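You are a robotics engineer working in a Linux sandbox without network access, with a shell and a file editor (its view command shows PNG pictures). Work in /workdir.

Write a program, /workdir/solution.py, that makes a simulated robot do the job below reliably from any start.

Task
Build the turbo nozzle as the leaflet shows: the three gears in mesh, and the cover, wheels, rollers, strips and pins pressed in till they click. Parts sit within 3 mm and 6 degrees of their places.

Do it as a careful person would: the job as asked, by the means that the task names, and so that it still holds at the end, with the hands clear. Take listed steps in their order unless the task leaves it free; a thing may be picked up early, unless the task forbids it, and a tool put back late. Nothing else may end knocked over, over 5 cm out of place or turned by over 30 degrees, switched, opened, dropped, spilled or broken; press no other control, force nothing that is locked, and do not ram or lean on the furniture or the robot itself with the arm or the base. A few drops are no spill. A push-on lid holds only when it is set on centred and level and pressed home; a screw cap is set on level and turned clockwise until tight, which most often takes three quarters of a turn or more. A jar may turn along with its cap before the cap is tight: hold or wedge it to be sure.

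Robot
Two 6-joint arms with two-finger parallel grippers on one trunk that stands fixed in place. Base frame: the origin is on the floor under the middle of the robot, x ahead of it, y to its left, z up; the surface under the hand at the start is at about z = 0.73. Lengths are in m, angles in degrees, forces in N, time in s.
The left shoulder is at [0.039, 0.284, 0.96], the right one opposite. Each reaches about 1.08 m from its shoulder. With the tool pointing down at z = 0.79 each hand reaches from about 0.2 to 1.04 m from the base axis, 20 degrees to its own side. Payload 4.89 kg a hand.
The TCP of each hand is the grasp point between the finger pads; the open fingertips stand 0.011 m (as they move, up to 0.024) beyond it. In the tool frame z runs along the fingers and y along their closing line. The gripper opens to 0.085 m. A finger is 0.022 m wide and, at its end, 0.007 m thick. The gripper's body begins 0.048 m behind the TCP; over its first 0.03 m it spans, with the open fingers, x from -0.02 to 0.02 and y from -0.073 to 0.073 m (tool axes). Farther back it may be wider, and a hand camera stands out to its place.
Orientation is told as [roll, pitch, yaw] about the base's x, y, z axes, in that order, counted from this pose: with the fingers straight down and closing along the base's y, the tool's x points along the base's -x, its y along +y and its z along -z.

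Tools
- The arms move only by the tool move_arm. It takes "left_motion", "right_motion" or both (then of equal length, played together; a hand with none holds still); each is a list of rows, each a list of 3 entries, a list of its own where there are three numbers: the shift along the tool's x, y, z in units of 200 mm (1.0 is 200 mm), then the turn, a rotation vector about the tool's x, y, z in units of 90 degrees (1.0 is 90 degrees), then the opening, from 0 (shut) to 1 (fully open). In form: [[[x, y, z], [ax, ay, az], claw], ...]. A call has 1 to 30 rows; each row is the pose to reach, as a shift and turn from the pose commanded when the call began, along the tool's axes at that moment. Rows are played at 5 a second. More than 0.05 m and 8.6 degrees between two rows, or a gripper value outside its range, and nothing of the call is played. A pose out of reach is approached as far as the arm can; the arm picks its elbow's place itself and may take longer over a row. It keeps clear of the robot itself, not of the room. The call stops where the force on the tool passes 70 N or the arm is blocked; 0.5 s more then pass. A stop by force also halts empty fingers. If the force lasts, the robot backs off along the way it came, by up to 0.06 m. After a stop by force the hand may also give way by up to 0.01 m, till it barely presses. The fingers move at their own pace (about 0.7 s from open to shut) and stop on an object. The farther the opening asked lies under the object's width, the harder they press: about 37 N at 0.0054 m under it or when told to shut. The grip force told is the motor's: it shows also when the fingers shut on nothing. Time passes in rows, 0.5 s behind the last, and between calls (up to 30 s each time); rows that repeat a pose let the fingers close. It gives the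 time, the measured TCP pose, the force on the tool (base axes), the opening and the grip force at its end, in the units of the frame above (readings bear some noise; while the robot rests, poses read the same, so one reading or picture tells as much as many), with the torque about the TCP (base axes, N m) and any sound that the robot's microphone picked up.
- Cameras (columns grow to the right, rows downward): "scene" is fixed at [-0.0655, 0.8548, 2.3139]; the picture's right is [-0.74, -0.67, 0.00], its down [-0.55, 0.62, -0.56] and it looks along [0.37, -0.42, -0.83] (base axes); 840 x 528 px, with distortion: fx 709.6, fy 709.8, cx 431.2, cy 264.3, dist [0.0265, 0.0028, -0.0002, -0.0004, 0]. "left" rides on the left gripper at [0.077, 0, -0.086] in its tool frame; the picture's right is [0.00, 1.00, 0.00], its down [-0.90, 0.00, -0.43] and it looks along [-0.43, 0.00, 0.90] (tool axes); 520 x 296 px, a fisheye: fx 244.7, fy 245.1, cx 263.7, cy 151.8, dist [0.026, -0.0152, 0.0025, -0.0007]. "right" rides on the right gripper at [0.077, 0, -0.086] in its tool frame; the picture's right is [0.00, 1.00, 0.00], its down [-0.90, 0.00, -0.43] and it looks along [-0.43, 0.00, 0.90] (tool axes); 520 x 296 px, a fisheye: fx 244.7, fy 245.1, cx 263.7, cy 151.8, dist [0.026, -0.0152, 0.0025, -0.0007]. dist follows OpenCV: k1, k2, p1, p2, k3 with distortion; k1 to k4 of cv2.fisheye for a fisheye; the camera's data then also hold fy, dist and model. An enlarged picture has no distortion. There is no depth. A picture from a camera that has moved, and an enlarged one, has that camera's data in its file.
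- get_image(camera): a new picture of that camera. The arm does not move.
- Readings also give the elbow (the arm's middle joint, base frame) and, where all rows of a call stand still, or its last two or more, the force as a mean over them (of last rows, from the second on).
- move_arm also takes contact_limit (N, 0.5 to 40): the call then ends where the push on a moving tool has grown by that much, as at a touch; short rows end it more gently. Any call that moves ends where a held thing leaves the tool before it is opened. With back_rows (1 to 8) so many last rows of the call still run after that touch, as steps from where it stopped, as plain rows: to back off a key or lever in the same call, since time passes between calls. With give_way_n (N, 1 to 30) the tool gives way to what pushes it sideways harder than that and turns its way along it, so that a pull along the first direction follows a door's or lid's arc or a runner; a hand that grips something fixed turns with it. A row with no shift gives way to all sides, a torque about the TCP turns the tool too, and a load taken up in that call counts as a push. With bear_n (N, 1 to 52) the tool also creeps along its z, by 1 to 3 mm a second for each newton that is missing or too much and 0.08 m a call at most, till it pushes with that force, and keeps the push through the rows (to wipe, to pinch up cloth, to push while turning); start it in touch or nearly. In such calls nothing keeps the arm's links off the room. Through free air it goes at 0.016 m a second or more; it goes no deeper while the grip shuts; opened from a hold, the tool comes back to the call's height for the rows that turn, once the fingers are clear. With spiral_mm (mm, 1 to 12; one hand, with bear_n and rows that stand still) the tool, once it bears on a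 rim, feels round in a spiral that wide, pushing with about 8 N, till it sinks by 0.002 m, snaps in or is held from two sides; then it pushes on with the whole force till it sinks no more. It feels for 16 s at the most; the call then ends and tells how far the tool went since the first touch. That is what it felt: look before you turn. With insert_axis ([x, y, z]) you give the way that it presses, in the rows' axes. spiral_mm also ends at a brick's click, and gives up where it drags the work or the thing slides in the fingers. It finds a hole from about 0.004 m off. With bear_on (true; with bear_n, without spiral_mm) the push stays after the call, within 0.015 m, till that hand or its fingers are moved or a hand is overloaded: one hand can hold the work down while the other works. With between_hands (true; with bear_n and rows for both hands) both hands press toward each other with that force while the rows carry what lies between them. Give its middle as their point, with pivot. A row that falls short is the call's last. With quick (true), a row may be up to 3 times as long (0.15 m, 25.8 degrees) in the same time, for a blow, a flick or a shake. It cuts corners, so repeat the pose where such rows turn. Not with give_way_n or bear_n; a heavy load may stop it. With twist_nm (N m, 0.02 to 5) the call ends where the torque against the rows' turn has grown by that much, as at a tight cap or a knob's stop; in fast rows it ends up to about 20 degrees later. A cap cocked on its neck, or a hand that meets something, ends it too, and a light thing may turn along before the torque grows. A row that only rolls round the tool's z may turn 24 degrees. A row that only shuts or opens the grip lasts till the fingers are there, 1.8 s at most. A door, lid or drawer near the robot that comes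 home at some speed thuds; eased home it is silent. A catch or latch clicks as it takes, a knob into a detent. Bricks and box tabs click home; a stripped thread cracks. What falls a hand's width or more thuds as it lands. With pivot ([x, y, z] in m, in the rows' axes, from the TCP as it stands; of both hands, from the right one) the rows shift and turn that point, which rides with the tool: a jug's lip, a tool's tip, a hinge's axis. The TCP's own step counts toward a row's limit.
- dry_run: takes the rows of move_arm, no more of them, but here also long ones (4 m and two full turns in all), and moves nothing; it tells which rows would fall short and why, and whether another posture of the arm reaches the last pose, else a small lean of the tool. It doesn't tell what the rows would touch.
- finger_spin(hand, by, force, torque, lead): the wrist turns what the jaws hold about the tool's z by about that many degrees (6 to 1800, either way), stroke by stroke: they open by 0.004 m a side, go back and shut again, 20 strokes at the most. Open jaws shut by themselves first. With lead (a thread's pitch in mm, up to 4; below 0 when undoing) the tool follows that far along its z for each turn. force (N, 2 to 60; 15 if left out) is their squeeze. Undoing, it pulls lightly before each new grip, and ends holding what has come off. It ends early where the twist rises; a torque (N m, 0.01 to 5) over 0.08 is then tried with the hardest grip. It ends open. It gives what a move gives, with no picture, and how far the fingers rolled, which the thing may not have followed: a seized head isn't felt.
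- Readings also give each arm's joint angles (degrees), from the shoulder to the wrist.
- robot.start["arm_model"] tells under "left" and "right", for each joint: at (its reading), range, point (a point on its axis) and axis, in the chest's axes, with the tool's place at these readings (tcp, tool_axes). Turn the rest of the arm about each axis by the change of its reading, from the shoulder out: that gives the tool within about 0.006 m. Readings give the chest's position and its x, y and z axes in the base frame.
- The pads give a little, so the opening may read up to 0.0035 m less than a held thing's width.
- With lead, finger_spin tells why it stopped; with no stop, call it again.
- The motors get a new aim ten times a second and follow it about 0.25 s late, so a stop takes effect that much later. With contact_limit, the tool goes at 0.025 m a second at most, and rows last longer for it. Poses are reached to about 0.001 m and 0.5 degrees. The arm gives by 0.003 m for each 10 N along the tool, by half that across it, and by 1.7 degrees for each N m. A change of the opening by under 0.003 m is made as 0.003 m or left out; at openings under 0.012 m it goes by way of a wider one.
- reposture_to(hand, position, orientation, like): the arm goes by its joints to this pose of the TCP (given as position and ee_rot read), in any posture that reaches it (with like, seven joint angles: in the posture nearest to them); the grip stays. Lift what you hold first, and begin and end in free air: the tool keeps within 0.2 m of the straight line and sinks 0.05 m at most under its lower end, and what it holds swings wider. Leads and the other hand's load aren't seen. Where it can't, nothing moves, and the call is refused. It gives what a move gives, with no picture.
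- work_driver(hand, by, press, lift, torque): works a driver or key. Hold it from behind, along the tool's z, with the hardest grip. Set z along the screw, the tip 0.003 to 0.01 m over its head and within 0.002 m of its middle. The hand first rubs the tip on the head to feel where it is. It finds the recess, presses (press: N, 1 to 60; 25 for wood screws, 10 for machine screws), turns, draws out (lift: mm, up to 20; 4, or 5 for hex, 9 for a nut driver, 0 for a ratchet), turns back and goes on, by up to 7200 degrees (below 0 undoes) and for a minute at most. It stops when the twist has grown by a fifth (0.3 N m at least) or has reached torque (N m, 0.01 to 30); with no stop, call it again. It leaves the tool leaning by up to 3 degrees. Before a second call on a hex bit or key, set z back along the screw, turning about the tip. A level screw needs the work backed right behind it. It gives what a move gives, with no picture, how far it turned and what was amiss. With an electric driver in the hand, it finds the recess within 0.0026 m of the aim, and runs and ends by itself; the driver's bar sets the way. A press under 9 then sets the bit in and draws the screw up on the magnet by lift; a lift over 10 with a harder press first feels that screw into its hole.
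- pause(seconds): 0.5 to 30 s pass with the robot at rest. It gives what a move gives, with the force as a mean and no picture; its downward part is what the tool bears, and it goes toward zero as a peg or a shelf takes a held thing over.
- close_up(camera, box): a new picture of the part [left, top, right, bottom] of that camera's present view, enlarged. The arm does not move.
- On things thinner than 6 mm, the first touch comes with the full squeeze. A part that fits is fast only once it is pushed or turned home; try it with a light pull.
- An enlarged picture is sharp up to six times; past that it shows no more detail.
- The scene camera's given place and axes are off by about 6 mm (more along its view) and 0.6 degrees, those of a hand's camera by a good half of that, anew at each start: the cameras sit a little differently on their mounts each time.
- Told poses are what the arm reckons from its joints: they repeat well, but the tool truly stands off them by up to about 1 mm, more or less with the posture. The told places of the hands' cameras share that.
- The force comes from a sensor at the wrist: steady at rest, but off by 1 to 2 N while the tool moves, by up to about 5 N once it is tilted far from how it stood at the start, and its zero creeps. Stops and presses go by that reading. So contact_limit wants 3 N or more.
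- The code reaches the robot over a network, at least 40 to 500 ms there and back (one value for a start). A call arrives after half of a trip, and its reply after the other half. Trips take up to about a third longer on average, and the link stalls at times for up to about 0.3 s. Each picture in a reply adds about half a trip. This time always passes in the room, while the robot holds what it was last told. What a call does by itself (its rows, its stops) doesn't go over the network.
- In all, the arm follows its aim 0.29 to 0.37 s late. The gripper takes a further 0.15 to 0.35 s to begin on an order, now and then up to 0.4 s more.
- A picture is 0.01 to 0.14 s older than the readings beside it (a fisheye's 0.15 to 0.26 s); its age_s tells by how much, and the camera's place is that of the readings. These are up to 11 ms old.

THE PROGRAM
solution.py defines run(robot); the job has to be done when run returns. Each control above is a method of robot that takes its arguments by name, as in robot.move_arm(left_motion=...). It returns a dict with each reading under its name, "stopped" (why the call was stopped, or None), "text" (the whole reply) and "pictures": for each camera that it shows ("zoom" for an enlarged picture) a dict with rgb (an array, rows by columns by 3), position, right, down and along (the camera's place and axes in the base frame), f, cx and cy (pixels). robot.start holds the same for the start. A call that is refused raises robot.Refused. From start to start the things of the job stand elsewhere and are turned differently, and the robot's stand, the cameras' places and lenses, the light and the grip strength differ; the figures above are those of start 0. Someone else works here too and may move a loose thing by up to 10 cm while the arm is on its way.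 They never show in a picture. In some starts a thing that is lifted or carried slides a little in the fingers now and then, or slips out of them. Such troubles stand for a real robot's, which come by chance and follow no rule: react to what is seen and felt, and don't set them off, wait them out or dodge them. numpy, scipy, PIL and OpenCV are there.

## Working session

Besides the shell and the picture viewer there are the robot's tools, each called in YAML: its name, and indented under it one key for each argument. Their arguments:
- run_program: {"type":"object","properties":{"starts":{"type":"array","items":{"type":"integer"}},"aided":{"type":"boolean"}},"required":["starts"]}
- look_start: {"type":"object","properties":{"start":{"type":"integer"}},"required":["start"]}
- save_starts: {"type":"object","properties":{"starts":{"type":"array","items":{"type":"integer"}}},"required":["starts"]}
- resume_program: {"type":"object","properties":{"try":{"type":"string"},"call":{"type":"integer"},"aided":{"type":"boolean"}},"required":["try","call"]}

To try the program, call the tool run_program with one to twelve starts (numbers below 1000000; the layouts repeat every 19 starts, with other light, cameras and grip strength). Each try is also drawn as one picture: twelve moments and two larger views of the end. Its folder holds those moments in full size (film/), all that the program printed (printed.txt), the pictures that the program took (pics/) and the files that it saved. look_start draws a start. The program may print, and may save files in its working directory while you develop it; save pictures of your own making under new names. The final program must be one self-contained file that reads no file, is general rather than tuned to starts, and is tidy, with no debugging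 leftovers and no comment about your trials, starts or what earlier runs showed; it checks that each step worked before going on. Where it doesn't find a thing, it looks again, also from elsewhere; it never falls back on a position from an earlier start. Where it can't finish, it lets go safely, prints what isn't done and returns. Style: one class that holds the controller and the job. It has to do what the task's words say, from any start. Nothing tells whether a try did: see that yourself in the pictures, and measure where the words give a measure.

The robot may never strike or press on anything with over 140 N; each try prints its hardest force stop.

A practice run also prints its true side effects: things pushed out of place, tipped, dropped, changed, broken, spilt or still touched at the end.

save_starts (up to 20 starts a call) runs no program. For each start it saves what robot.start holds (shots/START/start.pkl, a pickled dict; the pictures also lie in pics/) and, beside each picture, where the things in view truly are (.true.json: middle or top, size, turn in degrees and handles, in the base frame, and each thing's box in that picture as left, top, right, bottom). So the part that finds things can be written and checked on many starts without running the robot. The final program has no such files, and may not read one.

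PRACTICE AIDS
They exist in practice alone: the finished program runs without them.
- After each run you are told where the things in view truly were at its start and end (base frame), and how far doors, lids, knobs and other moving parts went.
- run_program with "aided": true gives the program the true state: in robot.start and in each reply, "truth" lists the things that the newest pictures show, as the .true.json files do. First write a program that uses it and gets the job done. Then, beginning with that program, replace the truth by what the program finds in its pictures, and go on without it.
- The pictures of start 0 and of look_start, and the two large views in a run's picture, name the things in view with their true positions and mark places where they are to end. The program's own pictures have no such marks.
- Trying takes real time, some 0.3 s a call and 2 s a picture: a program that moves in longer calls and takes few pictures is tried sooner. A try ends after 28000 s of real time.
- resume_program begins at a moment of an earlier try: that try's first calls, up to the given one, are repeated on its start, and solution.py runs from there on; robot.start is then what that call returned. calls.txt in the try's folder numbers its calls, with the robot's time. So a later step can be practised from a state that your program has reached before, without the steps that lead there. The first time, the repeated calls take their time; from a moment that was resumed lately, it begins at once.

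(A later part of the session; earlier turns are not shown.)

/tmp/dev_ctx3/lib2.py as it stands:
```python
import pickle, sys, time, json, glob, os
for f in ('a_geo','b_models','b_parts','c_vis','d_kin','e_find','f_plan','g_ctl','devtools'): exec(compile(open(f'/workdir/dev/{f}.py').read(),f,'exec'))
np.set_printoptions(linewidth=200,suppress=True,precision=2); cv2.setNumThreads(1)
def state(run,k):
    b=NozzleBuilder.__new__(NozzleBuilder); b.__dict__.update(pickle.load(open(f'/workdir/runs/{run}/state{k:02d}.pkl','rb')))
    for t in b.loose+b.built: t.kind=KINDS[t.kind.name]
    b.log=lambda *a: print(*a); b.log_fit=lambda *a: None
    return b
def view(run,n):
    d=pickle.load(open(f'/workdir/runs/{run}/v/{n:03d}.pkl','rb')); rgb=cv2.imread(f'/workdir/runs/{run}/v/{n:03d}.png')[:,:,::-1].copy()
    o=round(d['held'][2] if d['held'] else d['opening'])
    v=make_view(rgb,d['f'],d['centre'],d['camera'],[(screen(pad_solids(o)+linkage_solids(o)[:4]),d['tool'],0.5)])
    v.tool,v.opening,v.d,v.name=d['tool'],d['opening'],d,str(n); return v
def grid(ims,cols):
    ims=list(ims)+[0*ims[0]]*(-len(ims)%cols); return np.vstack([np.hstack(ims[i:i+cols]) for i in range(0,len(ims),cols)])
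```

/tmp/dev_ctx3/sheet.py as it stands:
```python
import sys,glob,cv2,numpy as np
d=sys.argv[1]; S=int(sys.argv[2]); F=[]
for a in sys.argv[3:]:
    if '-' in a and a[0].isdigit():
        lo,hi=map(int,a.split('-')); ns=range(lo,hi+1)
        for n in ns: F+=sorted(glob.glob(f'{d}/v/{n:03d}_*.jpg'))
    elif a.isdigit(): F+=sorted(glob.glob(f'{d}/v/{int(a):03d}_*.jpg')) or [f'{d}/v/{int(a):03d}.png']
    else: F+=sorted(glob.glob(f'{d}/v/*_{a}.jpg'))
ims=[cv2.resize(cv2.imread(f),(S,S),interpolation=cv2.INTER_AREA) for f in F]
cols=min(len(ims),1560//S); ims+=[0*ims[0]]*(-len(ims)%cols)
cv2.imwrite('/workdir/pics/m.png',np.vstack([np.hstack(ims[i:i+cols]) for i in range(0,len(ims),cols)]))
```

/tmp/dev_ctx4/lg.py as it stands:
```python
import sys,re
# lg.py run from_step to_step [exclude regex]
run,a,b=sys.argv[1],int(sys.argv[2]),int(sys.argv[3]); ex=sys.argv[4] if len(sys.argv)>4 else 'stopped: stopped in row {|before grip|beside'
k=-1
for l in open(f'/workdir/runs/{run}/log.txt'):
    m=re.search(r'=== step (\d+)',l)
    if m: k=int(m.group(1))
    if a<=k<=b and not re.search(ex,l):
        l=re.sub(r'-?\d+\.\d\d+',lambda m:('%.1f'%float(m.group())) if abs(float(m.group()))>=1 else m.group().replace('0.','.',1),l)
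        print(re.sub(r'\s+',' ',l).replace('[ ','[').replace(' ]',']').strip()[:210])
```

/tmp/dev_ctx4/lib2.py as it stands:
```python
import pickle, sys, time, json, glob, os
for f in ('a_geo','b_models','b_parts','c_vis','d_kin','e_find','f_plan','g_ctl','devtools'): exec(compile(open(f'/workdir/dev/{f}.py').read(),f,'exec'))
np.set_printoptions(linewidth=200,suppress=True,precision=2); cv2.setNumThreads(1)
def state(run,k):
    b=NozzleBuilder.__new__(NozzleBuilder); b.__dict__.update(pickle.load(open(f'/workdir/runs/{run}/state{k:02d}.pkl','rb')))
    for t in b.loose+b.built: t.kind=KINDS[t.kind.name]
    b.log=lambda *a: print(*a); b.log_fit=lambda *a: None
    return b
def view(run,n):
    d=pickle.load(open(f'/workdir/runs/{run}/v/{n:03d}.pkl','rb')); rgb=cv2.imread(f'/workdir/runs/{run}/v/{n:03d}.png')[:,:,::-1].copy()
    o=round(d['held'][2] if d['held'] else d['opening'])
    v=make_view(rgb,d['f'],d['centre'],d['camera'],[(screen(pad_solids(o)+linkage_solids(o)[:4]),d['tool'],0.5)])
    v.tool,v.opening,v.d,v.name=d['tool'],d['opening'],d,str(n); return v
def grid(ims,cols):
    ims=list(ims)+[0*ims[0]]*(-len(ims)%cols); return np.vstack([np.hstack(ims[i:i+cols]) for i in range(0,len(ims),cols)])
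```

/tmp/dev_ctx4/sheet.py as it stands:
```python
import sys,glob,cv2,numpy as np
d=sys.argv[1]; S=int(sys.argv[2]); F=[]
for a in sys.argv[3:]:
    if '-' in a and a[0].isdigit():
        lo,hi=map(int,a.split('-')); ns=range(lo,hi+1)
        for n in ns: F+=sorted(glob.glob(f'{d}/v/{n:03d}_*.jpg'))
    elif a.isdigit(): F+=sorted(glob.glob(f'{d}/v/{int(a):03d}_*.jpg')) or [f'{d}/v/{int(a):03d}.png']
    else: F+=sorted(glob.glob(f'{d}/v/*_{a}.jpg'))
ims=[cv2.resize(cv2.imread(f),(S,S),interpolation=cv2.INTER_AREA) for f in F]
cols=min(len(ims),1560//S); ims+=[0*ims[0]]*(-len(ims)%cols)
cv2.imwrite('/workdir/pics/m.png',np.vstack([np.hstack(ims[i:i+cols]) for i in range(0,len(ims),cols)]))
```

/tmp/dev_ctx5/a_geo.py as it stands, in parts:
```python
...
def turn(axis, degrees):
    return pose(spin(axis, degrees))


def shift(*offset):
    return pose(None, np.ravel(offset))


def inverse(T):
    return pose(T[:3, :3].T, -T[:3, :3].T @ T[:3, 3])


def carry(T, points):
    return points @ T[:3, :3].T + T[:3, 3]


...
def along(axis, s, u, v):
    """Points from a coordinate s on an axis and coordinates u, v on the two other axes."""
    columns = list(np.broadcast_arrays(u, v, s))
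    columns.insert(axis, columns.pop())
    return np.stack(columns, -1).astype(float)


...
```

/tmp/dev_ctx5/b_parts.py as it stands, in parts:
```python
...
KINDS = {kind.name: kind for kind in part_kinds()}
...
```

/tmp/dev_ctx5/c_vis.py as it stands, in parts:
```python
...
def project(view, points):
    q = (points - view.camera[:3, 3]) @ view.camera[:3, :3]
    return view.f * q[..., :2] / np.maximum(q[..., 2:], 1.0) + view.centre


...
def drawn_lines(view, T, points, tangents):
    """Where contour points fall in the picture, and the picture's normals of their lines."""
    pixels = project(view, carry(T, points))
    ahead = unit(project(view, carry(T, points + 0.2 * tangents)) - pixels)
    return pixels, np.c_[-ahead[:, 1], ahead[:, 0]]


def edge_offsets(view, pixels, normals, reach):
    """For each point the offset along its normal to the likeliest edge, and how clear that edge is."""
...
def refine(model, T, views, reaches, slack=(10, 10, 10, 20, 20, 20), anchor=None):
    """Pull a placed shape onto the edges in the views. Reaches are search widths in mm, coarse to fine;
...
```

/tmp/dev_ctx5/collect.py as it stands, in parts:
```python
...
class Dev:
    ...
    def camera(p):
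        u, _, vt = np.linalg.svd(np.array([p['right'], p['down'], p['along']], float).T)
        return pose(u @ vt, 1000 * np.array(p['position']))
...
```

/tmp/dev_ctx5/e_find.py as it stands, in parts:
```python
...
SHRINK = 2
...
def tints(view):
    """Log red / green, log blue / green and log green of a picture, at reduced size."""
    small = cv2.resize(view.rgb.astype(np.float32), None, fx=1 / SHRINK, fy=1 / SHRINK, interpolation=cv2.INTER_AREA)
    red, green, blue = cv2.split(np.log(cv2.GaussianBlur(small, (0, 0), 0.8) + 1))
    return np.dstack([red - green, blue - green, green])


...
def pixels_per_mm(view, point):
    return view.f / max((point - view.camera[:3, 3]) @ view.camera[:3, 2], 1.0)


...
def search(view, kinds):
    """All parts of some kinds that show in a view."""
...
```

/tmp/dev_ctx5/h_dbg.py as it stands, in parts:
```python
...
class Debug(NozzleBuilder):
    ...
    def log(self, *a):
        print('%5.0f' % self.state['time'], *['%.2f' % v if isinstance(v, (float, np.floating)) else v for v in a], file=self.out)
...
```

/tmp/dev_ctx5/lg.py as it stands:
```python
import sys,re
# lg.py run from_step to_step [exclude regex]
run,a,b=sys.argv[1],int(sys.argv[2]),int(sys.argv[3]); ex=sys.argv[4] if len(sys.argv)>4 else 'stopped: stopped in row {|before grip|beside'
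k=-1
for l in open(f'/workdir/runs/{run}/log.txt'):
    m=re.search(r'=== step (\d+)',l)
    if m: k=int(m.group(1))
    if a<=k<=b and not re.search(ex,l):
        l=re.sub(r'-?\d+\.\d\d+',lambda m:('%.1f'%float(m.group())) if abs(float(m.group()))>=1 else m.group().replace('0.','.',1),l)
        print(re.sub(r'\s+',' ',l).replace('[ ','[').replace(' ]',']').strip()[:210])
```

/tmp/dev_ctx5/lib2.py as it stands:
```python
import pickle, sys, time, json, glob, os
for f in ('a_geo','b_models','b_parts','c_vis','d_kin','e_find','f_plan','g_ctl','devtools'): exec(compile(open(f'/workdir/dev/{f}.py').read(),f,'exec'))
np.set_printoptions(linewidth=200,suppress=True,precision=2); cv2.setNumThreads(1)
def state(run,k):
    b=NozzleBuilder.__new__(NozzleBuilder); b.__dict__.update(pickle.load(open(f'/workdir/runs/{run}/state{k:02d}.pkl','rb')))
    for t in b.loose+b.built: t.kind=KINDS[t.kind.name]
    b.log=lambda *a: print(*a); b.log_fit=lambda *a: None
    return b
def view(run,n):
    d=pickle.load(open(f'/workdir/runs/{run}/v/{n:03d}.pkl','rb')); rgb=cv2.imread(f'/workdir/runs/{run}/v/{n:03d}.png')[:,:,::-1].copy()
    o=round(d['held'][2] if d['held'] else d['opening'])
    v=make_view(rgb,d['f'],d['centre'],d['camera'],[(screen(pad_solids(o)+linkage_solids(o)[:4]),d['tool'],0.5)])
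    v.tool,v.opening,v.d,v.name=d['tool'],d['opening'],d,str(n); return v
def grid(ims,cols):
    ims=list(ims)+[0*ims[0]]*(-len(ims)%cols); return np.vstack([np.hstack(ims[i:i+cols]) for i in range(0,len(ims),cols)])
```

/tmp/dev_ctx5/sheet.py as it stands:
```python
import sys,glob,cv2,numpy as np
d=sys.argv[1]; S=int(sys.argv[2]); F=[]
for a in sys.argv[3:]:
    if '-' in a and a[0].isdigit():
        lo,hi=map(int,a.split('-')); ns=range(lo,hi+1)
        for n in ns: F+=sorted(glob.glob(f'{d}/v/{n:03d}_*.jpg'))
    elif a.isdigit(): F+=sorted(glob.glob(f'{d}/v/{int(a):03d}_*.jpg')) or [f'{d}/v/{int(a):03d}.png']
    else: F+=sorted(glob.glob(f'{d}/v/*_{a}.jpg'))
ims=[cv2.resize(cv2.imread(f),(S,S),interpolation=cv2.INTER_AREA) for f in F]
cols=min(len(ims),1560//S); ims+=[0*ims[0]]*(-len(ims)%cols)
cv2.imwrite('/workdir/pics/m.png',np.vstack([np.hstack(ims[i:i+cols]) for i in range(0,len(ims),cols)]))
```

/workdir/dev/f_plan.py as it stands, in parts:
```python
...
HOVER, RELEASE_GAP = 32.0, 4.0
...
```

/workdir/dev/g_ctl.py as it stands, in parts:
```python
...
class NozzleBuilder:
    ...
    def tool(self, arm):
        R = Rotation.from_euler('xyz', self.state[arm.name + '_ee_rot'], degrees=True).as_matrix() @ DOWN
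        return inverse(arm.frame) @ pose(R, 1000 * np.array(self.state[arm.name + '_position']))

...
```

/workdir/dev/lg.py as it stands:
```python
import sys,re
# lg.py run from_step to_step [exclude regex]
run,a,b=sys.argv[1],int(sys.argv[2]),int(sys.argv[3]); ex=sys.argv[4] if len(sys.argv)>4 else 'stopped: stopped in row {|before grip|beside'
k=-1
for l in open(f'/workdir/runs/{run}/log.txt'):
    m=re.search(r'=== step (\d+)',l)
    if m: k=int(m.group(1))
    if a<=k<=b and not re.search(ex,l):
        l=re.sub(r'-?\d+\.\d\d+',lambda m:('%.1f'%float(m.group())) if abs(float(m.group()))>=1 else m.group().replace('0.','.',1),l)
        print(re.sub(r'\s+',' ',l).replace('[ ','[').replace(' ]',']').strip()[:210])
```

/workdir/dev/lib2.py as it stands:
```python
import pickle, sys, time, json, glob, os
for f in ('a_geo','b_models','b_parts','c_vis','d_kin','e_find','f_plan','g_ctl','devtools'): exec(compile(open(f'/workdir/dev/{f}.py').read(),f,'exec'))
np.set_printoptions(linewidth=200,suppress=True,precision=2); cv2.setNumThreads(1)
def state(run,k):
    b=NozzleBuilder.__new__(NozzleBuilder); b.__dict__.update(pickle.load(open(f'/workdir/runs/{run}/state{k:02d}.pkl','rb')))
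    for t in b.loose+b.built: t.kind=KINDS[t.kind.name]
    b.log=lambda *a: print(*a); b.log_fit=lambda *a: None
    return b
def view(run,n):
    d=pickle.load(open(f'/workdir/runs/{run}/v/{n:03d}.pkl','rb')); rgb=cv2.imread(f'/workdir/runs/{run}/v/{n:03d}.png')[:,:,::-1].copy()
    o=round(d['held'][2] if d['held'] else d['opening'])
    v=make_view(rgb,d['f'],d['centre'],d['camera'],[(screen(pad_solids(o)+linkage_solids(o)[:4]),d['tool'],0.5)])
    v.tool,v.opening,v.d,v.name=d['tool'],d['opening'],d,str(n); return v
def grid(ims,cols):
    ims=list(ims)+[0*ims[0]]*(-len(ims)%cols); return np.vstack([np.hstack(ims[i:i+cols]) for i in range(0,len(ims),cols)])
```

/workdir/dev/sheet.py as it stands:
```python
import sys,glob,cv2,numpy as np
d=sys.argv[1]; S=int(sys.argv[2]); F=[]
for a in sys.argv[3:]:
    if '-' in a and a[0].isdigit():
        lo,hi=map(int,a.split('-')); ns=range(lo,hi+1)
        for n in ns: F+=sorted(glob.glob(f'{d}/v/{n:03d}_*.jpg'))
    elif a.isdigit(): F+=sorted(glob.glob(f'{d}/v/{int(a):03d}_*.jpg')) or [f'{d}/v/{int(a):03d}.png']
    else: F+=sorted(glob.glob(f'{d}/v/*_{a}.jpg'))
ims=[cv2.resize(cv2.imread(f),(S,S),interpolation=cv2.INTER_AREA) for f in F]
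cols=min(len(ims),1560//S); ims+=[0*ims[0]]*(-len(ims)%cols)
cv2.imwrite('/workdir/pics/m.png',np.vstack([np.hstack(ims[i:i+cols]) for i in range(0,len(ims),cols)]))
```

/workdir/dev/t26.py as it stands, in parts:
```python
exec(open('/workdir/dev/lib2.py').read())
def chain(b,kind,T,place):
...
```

```bash
cd /workdir; export OMP_NUM_THREADS=1 OPENBLAS_NUM_THREADS=1; cat > dev/t28.py <<'E'
exec(open('/workdir/dev/lib2.py').read())
kind=KINDS['cover']
def hit(v,T,x):
    pts=along(1,np.arange(-42.,42,1.5),x,-16.4); tan=np.tile(Y,(len(pts),1))
    px,nm=drawn_lines(v,T,pts,tan); sc=pixels_per_mm(v,T[:3,3]); off,clear=edge_offsets(v,px,nm,max(1.2*sc,2))
    return np.mean(clear*np.exp(-0.5*((off-np.median(off))/1.5)**2))
def tintdiff(v,T):
    t=tints(v); out=[]
    for F in (np.eye(4),turn(Z,180)):
        pts=np.stack([along(1,np.arange(-35.,35,2),24.5,z) for z in (-13,-10,-7)]).reshape(-1,3); px=project(v,carry(T@F,pts))
        s=cv2.remap(t,((px[None]+0.5)/SHRINK-0.5).astype(np.float32),None,cv2.INTER_LINEAR)[0]
        out.append(np.median(s[:,1]-s[:,0]))
    return out
for run in sorted(os.path.basename(p) for p in glob.glob('/workdir/runs/016_start*')+glob.glob('/workdir/runs/020_start*')):
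    L=open(f'/workdir/runs/{run}/log.txt').read().split('\n')
    for i,l in enumerate(L):
        if 'inspect cover -> cover' in l:
            n=int(l.split()[-1])
            try: pre,h=view(run,n+1),view(run,n+2)
            except Exception: continue
            if not h.d['held'] or h.d['held'][0]!='cover': continue
            T=pre.tool@shift(0,0,HOVER)@inverse(h.d['held'][1]); vs=[view(run,n-1),view(run,n)]
            T=refine(kind.model,T,vs,(3,2,1.2,0.7),(3,)*6).T
            out=[]
            for v in vs+[pre]:
                e=carry(inverse(T),v.camera[:3,3]); 
                out.append('%3.0f: %s'%(np.degrees(np.arctan2(e[0],e[2])),' '.join('%.2f'%max(hit(v,T@F,x) for x in (23.1,26)) for F in (np.eye(4),turn(Z,180))))+' t %.2f %.2f'%tuple(tintdiff(v,T)))
            print(run[9:],n,*out,sep=' | ')
E
python3 dev/t28.py
```

```text
39 | 55 |  -8: 0.44 0.88 t 0.35 0.09 |  17: 0.92 0.01 t -0.03 0.26 |   0: 0.29 0.07 t 0.29 0.27
40 | 52 |  -5: 0.29 0.86 t 0.31 0.35 | -17: 0.13 0.05 t 0.33 -0.20 |  -0: 0.33 0.03 t 0.30 0.29
41 | 60 |   0: 0.42 0.01 t 0.55 0.53 | -20: 0.25 0.00 t 0.57 0.02 |  -0: 0.45 0.02 t 0.53 0.53
42 | 64 |  -1: 0.31 0.01 t 0.50 0.46 |  20: 0.76 0.01 t 0.27 0.46 |  -0: 0.10 0.02 t 0.51 0.44
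42 | 71 | -15: 0.17 0.01 t 0.49 -0.07 |  16: 0.72 0.02 t 0.20 0.47 |  -1: 0.12 0.02 t 0.46 0.44
42 | 78 | -15: 0.21 0.01 t 0.49 -0.07 |  16: 0.72 0.02 t 0.20 0.47 |  -1: 0.09 0.03 t 0.47 0.45
42 | 86 | -14: 0.14 0.02 t 0.49 -0.07 |  16: 0.71 0.01 t 0.21 0.47 |  -1: 0.10 0.03 t 0.46 0.44
43 | 52 | -11: 0.12 0.89 t 0.31 -0.42 |   5: 0.92 0.01 t 0.36 0.28 |  -0: 0.18 0.03 t 0.36 0.28
44 | 52 |  -1: 0.41 0.08 t 0.34 0.35 |  26: 0.88 0.02 t 0.20 0.25 |   1: 0.22 0.02 t 0.34 0.27
45 | 57 |  16: 0.82 0.00 t -0.22 0.15 | -10: 0.41 0.65 t 0.25 -0.36 |  -2: 0.33 0.03 t 0.27 0.20
38 | 66 |  22: 0.87 0.00 t -0.18 0.24 |  -7: 0.30 0.91 t 0.26 0.16 |   1: 0.36 0.04 t 0.28 0.24
46 | 52 |  12: 0.92 0.00 t -0.32 0.23 |  12: 0.92 0.00 t -0.26 0.24 |  -0: 0.50 0.01 t 0.32 0.23
47 | 52 |  -1: 0.21 0.04 t 0.33 0.33 |  24: 0.86 0.02 t 0.10 0.29 |  -1: 0.11 0.03 t 0.32 0.29
48 | 52 |   6: 0.89 0.04 t 0.31 0.28 |  16: 0.82 0.03 t -0.10 0.29 |  -1: 0.02 0.01 t 0.32 0.27
49 | 64 |  18: 0.79 0.04 t -0.21 0.42 |   3: 0.15 0.06 t 0.45 0.46 |   0: 0.02 0.01 t 0.45 0.42
50 | 57 |  14: 0.70 0.14 t 0.02 0.38 | -17: 0.17 0.56 t 0.48 -0.19 |   2: 0.08 0.15 t 0.45 0.36
50 | 68 |  14: 0.68 0.02 t 0.02 0.43 | -17: 0.22 0.01 t 0.48 -0.06 |   2: 0.08 0.02 t 0.45 0.42
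51 | 70 |  24: 0.89 0.01 t 0.03 0.20 |  23: 0.90 0.01 t 0.04 0.21 |   2: 0.24 0.02 t 0.28 0.20
52 | 52 |  -7: 0.37 0.89 t 0.36 0.26 |  23: 0.89 0.04 t 0.15 0.24 |  -0: 0.22 0.01 t 0.33 0.30
53 | 52 | -14: 0.10 0.34 t 0.31 -0.64 | -10: 0.10 0.87 t 0.30 -0.27 |   1: 0.41 0.12 t 0.31 0.21
54 | 66 |   2: 0.02 0.66 t 0.13 0.13 |  18: 0.03 0.46 t -0.37 0.15 |  -0: 0.01 0.66 t 0.11 0.13
54 | 78 |  -2: 0.49 0.02 t 0.13 0.12 | -17: 0.37 0.01 t 0.15 -0.38 |  -0: 0.43 0.01 t 0.11 0.08
55 | 55 | -16: 0.19 0.15 t 0.30 -0.24 |  15: 0.85 0.02 t -0.04 0.27 |   1: 0.35 0.02 t 0.27 0.25
56 | 52 |   3: 0.47 0.01 t 0.44 0.26 |   2: 0.47 0.01 t 0.37 0.28 |  -0: 0.44 0.01 t 0.34 0.28
```

```bash
cd /workdir; sed -n '/def housing_solids/,/^def fence/p' dev/b_models.py; for r in runs/020_start*; do echo -n "${r: -2} "; python3 dev/lg.py ${r#runs/} 5 6 'xxx' | grep -E " touch|push 24|seated" | head -3 | cut -c5-100 | sed 's/ w 5.*//' | tr '\n' '|'; echo; done; grep -h "way round" runs/020_start*/log.txt | tr '\n' ' '
```

```text
def housing_solids():
    solids = [box((-52, 94), (-136, 136), (0, 3)), box((-52, -49), (-136, 136), (3, 16.7)),
              box((91, 94), (-136, 136), (3, 16.7)), box((-28, -25), (-110, 110), (3, 16.7)),
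              box((74.2, 81.1), (-50, 50), (3, 16.5)), box((74.2, 76.8), (-46.6, 46.6), (16.5, 22.3)),
              lathe(0, [(81.8, 17.4), (134, 17.4)], (0, 23.1)), lathe(0, [(134, 18.3), (148.4, 18.3)], (0, 23.1))]
    for s in (-1, 1):
        solids += [box((-49, 91), (s * 133, s * 136), (3, 16.7)), lathe(2, [(3, 11), (16.7, 11)], (0, s * 122)),
                   lathe(2, [(16.7, 6.6), (20.7, 6.6)], (0, s * 122), bores=[(20.7, 3.2)]),
                   box((25.6, 74.2), (s * 43.1, s * 50), (3, 16.5)), box((32.2, 74.2), (s * 44, s * 46.6), (16.5, 22.3)),
                   box((25.6, 28.8), (s * 46.6, s * 50), (16.5, 21.4)),
                   box((29.6, 42.4), (s * 56.7, s * 127.3), (3, 11))]
        solids += pocket(0, s * 97, 13.3, 6.8, 15) + pocket(36, s * 92, 6.4, 35.3, 17)
        solids += fork(30.6, -34 + s * 7, 7.3, 3.3, 22, 29.5) + fork(52.1, -0.4 + s * 19.4, 7.8, 3.8, 21.5, 29.8)
        for k in (-1, 1):
            solids += fork(-39, s * 80 + k * 13, 6.3, 2.8, 32, 39) + fork(70.1, s * 88 + k * 9, 7.3, 3.3, 24, 31.4)
    return solids


TABLE_LEVEL, BOARD_LEVEL, BOARD_X, BOARD_Y = -13.0, -1.0, (-76, 222), (-400, 400)
LEAFLET_FOOT, LEAFLET_SLOPE, LEAFLET_TOP, LEAFLET_WIDTH = 242, 0.5, 255, 420
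BACK_WALL, SIDE_WALL = 440, -700


def leaflet_solid(ends):
    ridge = LEAFLET_FOOT + LEAFLET_SLOPE * (LEAFLET_TOP - TABLE_LEVEL)
    return prism(1, [(LEAFLET_FOOT - 3, TABLE_LEVEL), (BACK_WALL, TABLE_LEVEL), (ridge, LEAFLET_TOP), (ridge - 12, LEAFLET_TOP)],
                 ends[0] - 4, ends[1] + 4)


def fence_solids():
38 touch [.12 .42 6.4 .04 .04 .17] F [0. 0.4 0.4] at|push 24 [.31 .02 .08 .04 -.16 .07] F [-4. 3.1 14.9] at [-5. -8.]|seated [.52 -.42 .42 .14 -.01 .18] .92 143 off .91 clicked pic 70|
46 touch [.27 -.16 5.5 -.08 .06 -.02] F [0.1 -0.8 -0.6] at|push 24 [.47 -.26 -.35 -.18 -.14 -.02] F [-3. 0.7 15.9] at [-5. 9.]|seated [.38 -.09 .16 .08 -.04 -.02] .91 143 off .49 clicked pic 56|
47 touch [-.11 -.07 6.2 -.04 -0. -0.] F [-0.1 0.2 1.7] at [31. -69.]|push 24 [.59 -.28 -.03 -.04 -0. -0.] F [-4. 3. 15.5] at [-1. -16.]|seated [.42 .08 .36 -.02 -.08 -.12] .79 143 off .66 clicked pic 56|
48 touch [.33 -.34 .96 .01 0. -.14] F [0.3 -1.3 0.9] at|push 24 [.23 -.54 -.24 .01 -0.1 -.14] F [-3.5 0.4 18.2] at [3. 7.]|seated [.38 -.11 .22 .12 .05 -.07] .83 143 off .59 clicked pic 56|
49 touch [.49 .21 5.4 -.28 -.16 -.06] F [0.4 0.5 0.7] at|push 24 [.59 -.39 -.52 -.08 -.16 -.06] F [-2.6 0.7 15.9] at [0. -0.]|seated [0.4 .13 -0.5 -1.3 .05 -.03] .81 143 off 1.8 clicked pic 68|
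50 touch [-.24 -0. 6.2 -0.1 -.18 .01] F [0.6 0.1 0.1] at|push 24 [-.74 -0.3 5.0 -0.1 -.78 -0.1] F [-5.2 2.7 18.8] at [10. 4.]|touch [-.13 .02 9.8 .04 .15 .22] F [0.3 -0.6 1.7] at [1. 75.]|
51 touch [.35 -0.3 1.1 .17 -.21 -.06] F [0.2 -0.4 1.3] at|push 24 [.15 -0.5 -.57 -.03 -.31 -.16] F [-2.8 0.3 19.1] at [-5. -4.]|seated [0.4 -.02 .33 .13 .01 -.17] .85 143 off .72 clicked pic 74|
52 touch [.21 .28 0.7 -.27 -.18 -.13] F [-0.7 1. 1.6] at [64. -127.]|push 24 [.71 -.02 -0.4 -.17 -.18 -.13] F [-4.2 3.8 19.2] at [-4. -12.]|seated [.43 -.02 -.03 -.08 .12 -.27] .82 143 off .72 clicked pic 56|
53 touch [.14 .41 6.4 -.12 -.16 .14] F [0.2 -0.2 1.7] at [26. 92.]|push 24 [.44 -.49 -.09 .08 -.16 .14] F [-2.1 0.2 15.7] at [-13. 10.]|seated [.44 .07 .06 -0.1 .02 .23] .86 143 off .68 clicked pic 56|
54 touch [.56 .26 20.5 -.04 .36 -.06] F [-0.3 -0.1 0.7] at|touch [.48 -.24 21.2 -.16 .26 .01] F [0.1 -0. 2.8] at [-23. -12.]|touch [.68 -.43 20.5 .08 .07 .07] F [-0.1 -0.3 2.3] at [-3. 24.]|
55 touch [.45 .03 .95 -.12 .06 0.3] F [-0.2 0.4 0.7] at|push 24 [.65 -.17 -.45 -.22 -.04 0.2] F [-2.8 1.2 18.5] at [-4. 0.]|seated [.44 .04 0.2 .02 .09 .08] .84 143 off .58 clicked pic 59|
56 touch [.11 -.27 5.7 -.04 .04 0.1] F [0.5 -0.8 -0.1] at|push 24 [.71 -.07 .09 -.14 .04 0.1] F [-3.2 2.2 15.9] at [-12. 3.]|seated [.47 0.1 .27 .04 .05 .02] .85 143 off .57 clicked pic 56|
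 1098 way round [0.78 0.63]   650 way round [0.77 0.61]   836 way round [0.71 0.57]   942 way round [0.7  0.61]  1056 way round [0.75 0.61]   928 way round [0.76 0.63]   946 way round [0.7  0.58]   828 way round [0.77 0.62]   734 way round [0.76 0.62]   898 way round [0.6  0.74]   867 way round [0.71 0.59]   856 way round [0.7  0.58] 
```

```bash
cd /workdir; cat > dev/bias.py <<'E'
import sys,glob,re,numpy as np
np.set_printoptions(linewidth=200,suppress=True,precision=2,sign=' ',floatmode='fixed')
S={}
for f in sorted(sum((glob.glob(f'/workdir/runs/{a}_start*/log.txt') for a in sys.argv[1:]),[])):
    step=None; last=None; first=None
    for l in open(f):
        m=re.search(r'=== step (\d+) (\D+) call',l)
        if m: step=(int(m[1]),m[2]); first=None
        v=re.search(r'\[([^\]]*)\]',l)
        if re.match(r'\s*\d+\s+(touch|push|leaned|felt)',l) and ' F ' in l:
            last=np.array(v[1].split(),float)
            if first is None: first=last
        if re.match(r'\s*\d+ seated',l):
            S.setdefault(step,[]).append(np.r_[np.array(v[1].split(),float)[:3],last[:3],first[2],float(l.split(']')[1].split()[0])])
for k,v in sorted(S.items()):
    v=np.array(v); print('%2d %-13s'%k,'seen',np.median(v[:,:3],0),v[:,:3].std(0),'tool',np.median(v[:,3:6],0),'share min %.2f'%v[:,7].min(),'first',*['%.0f'%x for x in v[:,6]])
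E
python3 dev/bias.py 020
```

```text
 0 bearing block seen [-0.23  0.11 -0.20] [ 0.32  0.16  0.38] tool [ 0.26 -0.03 -0.39] share min 0.78 first 11 -0 -0 -1 -0 -0 -1 -1 -0 -0 -0 -0
 1 bearing block seen [-0.46 -0.00  0.07] [ 0.19  0.17  0.47] tool [ 0.15  0.07 -0.40] share min 0.76 first 13 -0 -0 -0 -0 -1 0 -1 -0 -0 -1 -1
 2 idler gear    seen [-0.52  0.13  0.11] [ 0.36  0.21  0.69] tool [-0.16  0.04 -0.11] share min 0.66 first 0 -0 0 -1 -0 0 3 -0 -1 -1 -1 4
 3 turbine       seen [ 0.09 -0.04 -0.65] [ 0.30  0.21  0.33] tool [ 0.12  0.04 -0.99] share min 0.75 first -1 -1 -1 -1 -1 -1 -0 -1 -1 -1 -1 -1
 4 brush roll    seen [ 0.23 -0.05 -1.13] [ 0.36  0.12  0.45] tool [ 0.08 -0.16 -0.79] share min 0.60 first -0 -1 -1 -1 -1 -0 -1 -0 -1 22 22 13 0
 5 cover         seen [ 0.41  0.01  0.18] [ 0.04  0.14  0.23] tool [ 0.45 -0.22 -0.34] share min 0.79 first 6 6 6 1 5 6 1 1 6 21 1 6
 6 roller        seen [ 0.01  0.00  1.44] [ 0.05  0.15  0.23] tool [ 0.25  0.09  0.96] share min 0.60 first 1 1 1 1 1 1 2 1 1 1 1 2
 7 roller        seen [ 0.02  0.03  1.71] [ 0.06  0.16  0.37] tool [ 0.14  0.22  1.08] share min 0.57 first 1 1 1 1 1 2 1 1 2 1 2 1
 8 bristle strip seen [-0.43 -0.41 -1.06] [ 0.52  0.39  0.97] tool [ 0.16  0.32 -0.26] share min 0.51 first 2 2 2 3 4 0 1 3 1 2 5 1
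 9 bristle strip seen [-0.45 -0.08  0.84] [ 0.44  0.39  1.03] tool [ 0.39  0.33  0.14] share min 0.48 first -0 3 2 1 6 2 3 2 3 2 4 3
10 wheel         seen [ 0.02  0.21 -0.23] [ 0.11  0.09  0.31] tool [ 0.18  0.13  0.06] share min 0.60 first 0 0 -1 0 -0 1 0 0 1 0 0 -0
11 wheel         seen [-0.06 -0.05 -0.29] [ 0.11  0.04  0.14] tool [ 0.20  0.21 -0.31] share min 0.58 first -0 0 -1 -0 -0 -0 0 -0 -0 -1 -0 -1
12 sole          seen [ 0.04 -0.06  0.67] [ 0.20  0.28  0.31] tool [ 0.15  0.12  0.82] share min 0.73 first 1 1 1 1 1 1 1 1 1 1 0 1 1
13 lock pin      seen [-0.04  0.34  1.27] [ 0.15  0.19  0.30] tool [-0.02  0.32  0.81] share min 0.65 first 9 9 9 9 9 8 8 9 13 9
14 lock pin      seen [ 0.11 -0.09  1.10] [ 0.27  0.23  0.28] tool [ 0.02 -0.36  0.18] share min 0.69 first 8 9 10 8 13 9 13 10 8 9
```

```bash
cd /workdir; X='scan|beside|stopped: stopped in row|eased|lifted|gripped'; python3 dev/lg.py 020_start54 4 5 "$X" | cut -c1-140 | head -52; echo; python3 dev/lg.py 020_start55 4 5 "$X" | cut -c1-140 | head -30
```

```text
222 === step 4 brush roll call 116 real 620 cpu 46
228 inspect brush roll -> brush roll [347.5 264.5 3.3] [-.04 -.01 1.] .78 .53 .60 .31 pic 46
228 plan left final c5.1 w30 16/15> 11/ 8 open 42 37 to [0. 0. 25.] tip [0. -2.7 -2.8] pic 46
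237 before grip [-.14 -.03 -0.2 .04 -.09 .02] .52 162
244 slip? [4.6 .35 4.4 -.04 .43 .27] .53 vs .45
244 in hand [.11 -.01 .21 -.04 -.17 .31] .45 171 pic 48
252 slip? [5.7 0. 2.6 .01 1.2 -0.1] .57 vs .51
252 in hand [-.03 -.07 -.01 .01 -0.1 -.06] .51 175 pic 49
252 housing here [-.43 .13 .06 -.03 .02 -.12] .60 1129
256 touch [.24 -.33 21.7 .19 0.1 -.25] F [0.2 -0.3 -0.2] at w 29.7
257 short [0.1 -0.2 -4.4 0.8 -.09 -.12]
257 leaned [.34 -.53 17.3 .99 .02 -.37] F [0.8 -0.9 4.4] at [-15. 94.] w 29.7
261 slip? [5.8 .16 1.8 .03 4.0 -.34] .57 vs .51
261 in hand [.12 .13 -.15 .03 2.5 -.32] .51 175 pic 50
261 housing here [-.49 .31 .06 -.03 .01 -.15] .60 1169
265 touch [.44 .15 21.5 .24 -.24 .49] F [-0.4 -0.4 0.2] at w 29.7
267 short [0.2 -0.6 -4.4 0.3 0. -0.2]
267 leaned [.64 -.45 17.1 .54 -.24 .29] F [0.2 -0.3 5.] at [7. 86.] w 29.7
270 slip? [.37 .03 -.74 -0. 3.5 .04] .53 vs .48
270 in hand [.23 -.08 .27 .03 .16 -.28] .48 175 pic 51
270 housing here [-0.5 .25 .01 -.02 .01 -.15] .58 1125
275 touch [.47 .31 16.9 .54 .29 -.16] F [-0.1 -0.1 1.9] at [9. 43.] w 29.7
277 leaned [1.1 .11 12.9 .94 -0. -.09] F [-0.2 -0.7 5.5] at [-5. 74.] w 29.7
280 in hand [-0.3 .15 -.14 .01 3.2 -.04] .49 171 pic 52
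280 housing here [-0.5 .07 .39 -.02 -0. -.12] .58 1105
285 touch [.79 .17 18.9 .08 -0.3 -.18] F [-0.2 0.6 0.5] at w 29.0
287 short [-0.2 -0.4 -6.7 0.7 -0.1 -0.1]
287 leaned [.59 -.23 12.2 .78 -0.4 -.28] F [-0. -0.3 4.8] at [-9. 74.] w 29.0
288 in hand [.07 -.27 .22 .01 .07 -.27] .47 171 pic 53
288 housing here [-.48 .08 -.13 -.02 0. -.13] .56 1085
293 touch [.48 -.07 12.9 .22 0.3 .02] F [0. 0.2 0.6] at w 29.0
295 leaned [1.2 -.47 10.6 .52 -.01 -.09] F [0.1 -0.6 6.9] at [3. 51.] w 29.0
299 in hand [0.2 -.03 .24 0. -.12 -0.1] .47 171 pic 54
299 housing here [-.65 .05 -.04 -.02 .02 -0.1] .56 1078
304 touch [.43 .12 10.6 .48 -.02 .07] F [0.2 0.2 2.3] at [-22. -1.] w 29.0
311 felt [1.9 4.2 5.7 2.0 .17 .28] F [0.3 0.4 7.9] at [-6. -7.] w 29.0
315 slip? [-1.9 .27 -1.4 0.1 10.3 0.7] .58 vs .43
315 in hand [-1.9 .27 -1.4 0.1 10.3 0.7] .58 162 pic 55
315 housing here [-.34 .43 -0.3 -.04 -0. -.14] .58 1155
320 touch [.23 -.52 22.1 .58 -.17 -.22] F [-0.4 -0.2 -0.1] at w 29.0
323 felt [.83 -.62 11. 2.7 .08 -.45] F [-0.3 -0.7 5.1] at [12. 6.] w 29.0
328 LAY ASIDE [20. 340. 31.5]
336 slip? [.23 .24 -2.4 .14 9.0 .46] .53 vs .43
336 in hand [.37 -.27 .36 .03 2.5 .16] .43 159 pic 56
340 touch [-.09 -.16 1.8 .01 .06 -.13] [-0.4 -0.2 0.7]
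347 inspect brush roll -> brush roll [5.5 332.6 14.0] [.02 -.01 1.] .96 .71 .50 -.98 pic 58
347 plan left final c3.0 w30 -8/ 0>-11/ 7 open 42 34 to [0. 0. 25.] tip [0. -1.0 7.8] pic 58
353 before grip [-.37 .07 -.01 .14 -.46 .01] .61 163
359 in hand [-.23 .11 -.19 -.02 .11 -.17] .55 161 pic 60
366 in hand [-.41 .05 -.21 -.01 .13 -.04] .62 195 pic 61
366 housing here [-.16 .05 -.01 .01 .01 -.07] .55 976
374 touch [.14 -.16 -1.1 -.08 -0.1 -.15] F [-0.8 0.9 3.3] at [22. -59.] w 29.0

257 === step 4 brush roll call 117 real 676 cpu 48
264 inspect brush roll -> brush roll [178.9 270.1 17.5] [.06 -0. 1.] 1.1 .71 .69 2.2 pic 46
264 plan left final c2.8 w30 7/ 0> 11/ 8 open 42 37 to [0. 0. 25.] tip [0. 3.4 -3.0] pic 46
274 before grip [0.1 .52 -.24 .18 0. .09] .59 172
281 in hand [-.27 -.21 0. -.01 -0.4 .05] .63 152 pic 48
288 in hand [.12 0. -.17 -0. -.08 .03] .66 179 pic 49
288 housing here [-.05 .69 0.4 .01 0. 0.] .61 1237
294 touch [-.15 .25 12.6 .15 -.09 -.19] F [-1.5 1. -0.9] at w 29.9
296 short [0.4 -0.3 -4.7 1. -.18 -.03]
296 leaned [.25 -.05 7.9 1.2 -.27 -.22] F [-1.4 0.9 3.9] at [67. 69.] w 29.9
298 in hand [-.11 .13 .57 0. 3.0 -.04] .65 189 pic 50
298 housing here [-0.1 0.5 .57 .01 .01 .01] .61 1271
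304 touch [.34 0.5 13.5 .17 -.05 .15] F [-0.3 -0.9 2.4] at [16. 96.] w 29.9
306 leaned [.14 0.3 10.4 .47 -.35 .02] F [-0.2 -0.2 6.4] at [1. 65.] w 29.9
310 in hand [-.09 -.18 0.1 -.01 2.1 0.1] .63 188 pic 51
310 housing here [-.46 .62 0.6 .01 .01 .04] .61 1197
316 touch [.58 -.59 15.1 .21 .07 -0.2] F [0.4 -0.2 1.7] at [-66. -31.] w 29.9
318 short [-0.3 -0.1 -5.1 -1. -.21 .19]
318 leaned [.28 -.69 10.0 -.79 -.14 -.01] F [1.1 0.8 4.8] at [-24. -77.] w 29.9
320 in hand [.12 .17 -0.4 .02 -2.0 -.25] .63 187 pic 52
320 housing here [-.23 .78 .35 .02 .02 .03] .61 1221
328 touch [-.16 -.24 -.79 -0. 0.1 0.2] F [-1.1 0.8 1.7] at [22. -120.] w 29.9
330 housing here [-.17 .52 .57 -.01 .01 -.01] .61 1274
330 seated [.92 .03 -1.2 .02 0. .01] .67 178 off 1.5 pic 53
330 === step 5 cover call 148 real 946 cpu 61
340 inspect cover -> cover [-24.0 181.3 14.9] [-.01 -0. 1.] 1.2 .74 .90 -.72 pic 55
340 plan left final c0.2 w52 0/ 0> 0/ 0 open 64 59 to [54.6 0. 32.9] tip [0. 0. 10.9] pic 55
346 before grip [.25 -.01 .04 .18 -.92 -.07] .84 143
354 in hand [.15 -.13 -.05 -.03 .27 -.06] .80 139 pic 57
362 in hand [-.05 -.29 -.09 0. .47 -0.1] .79 144 pic 58
```

```bash
cd /workdir; python3 dev/sheet.py runs/020_start54 500 45 46 47 49 57 61
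```

```text
(no output)
```

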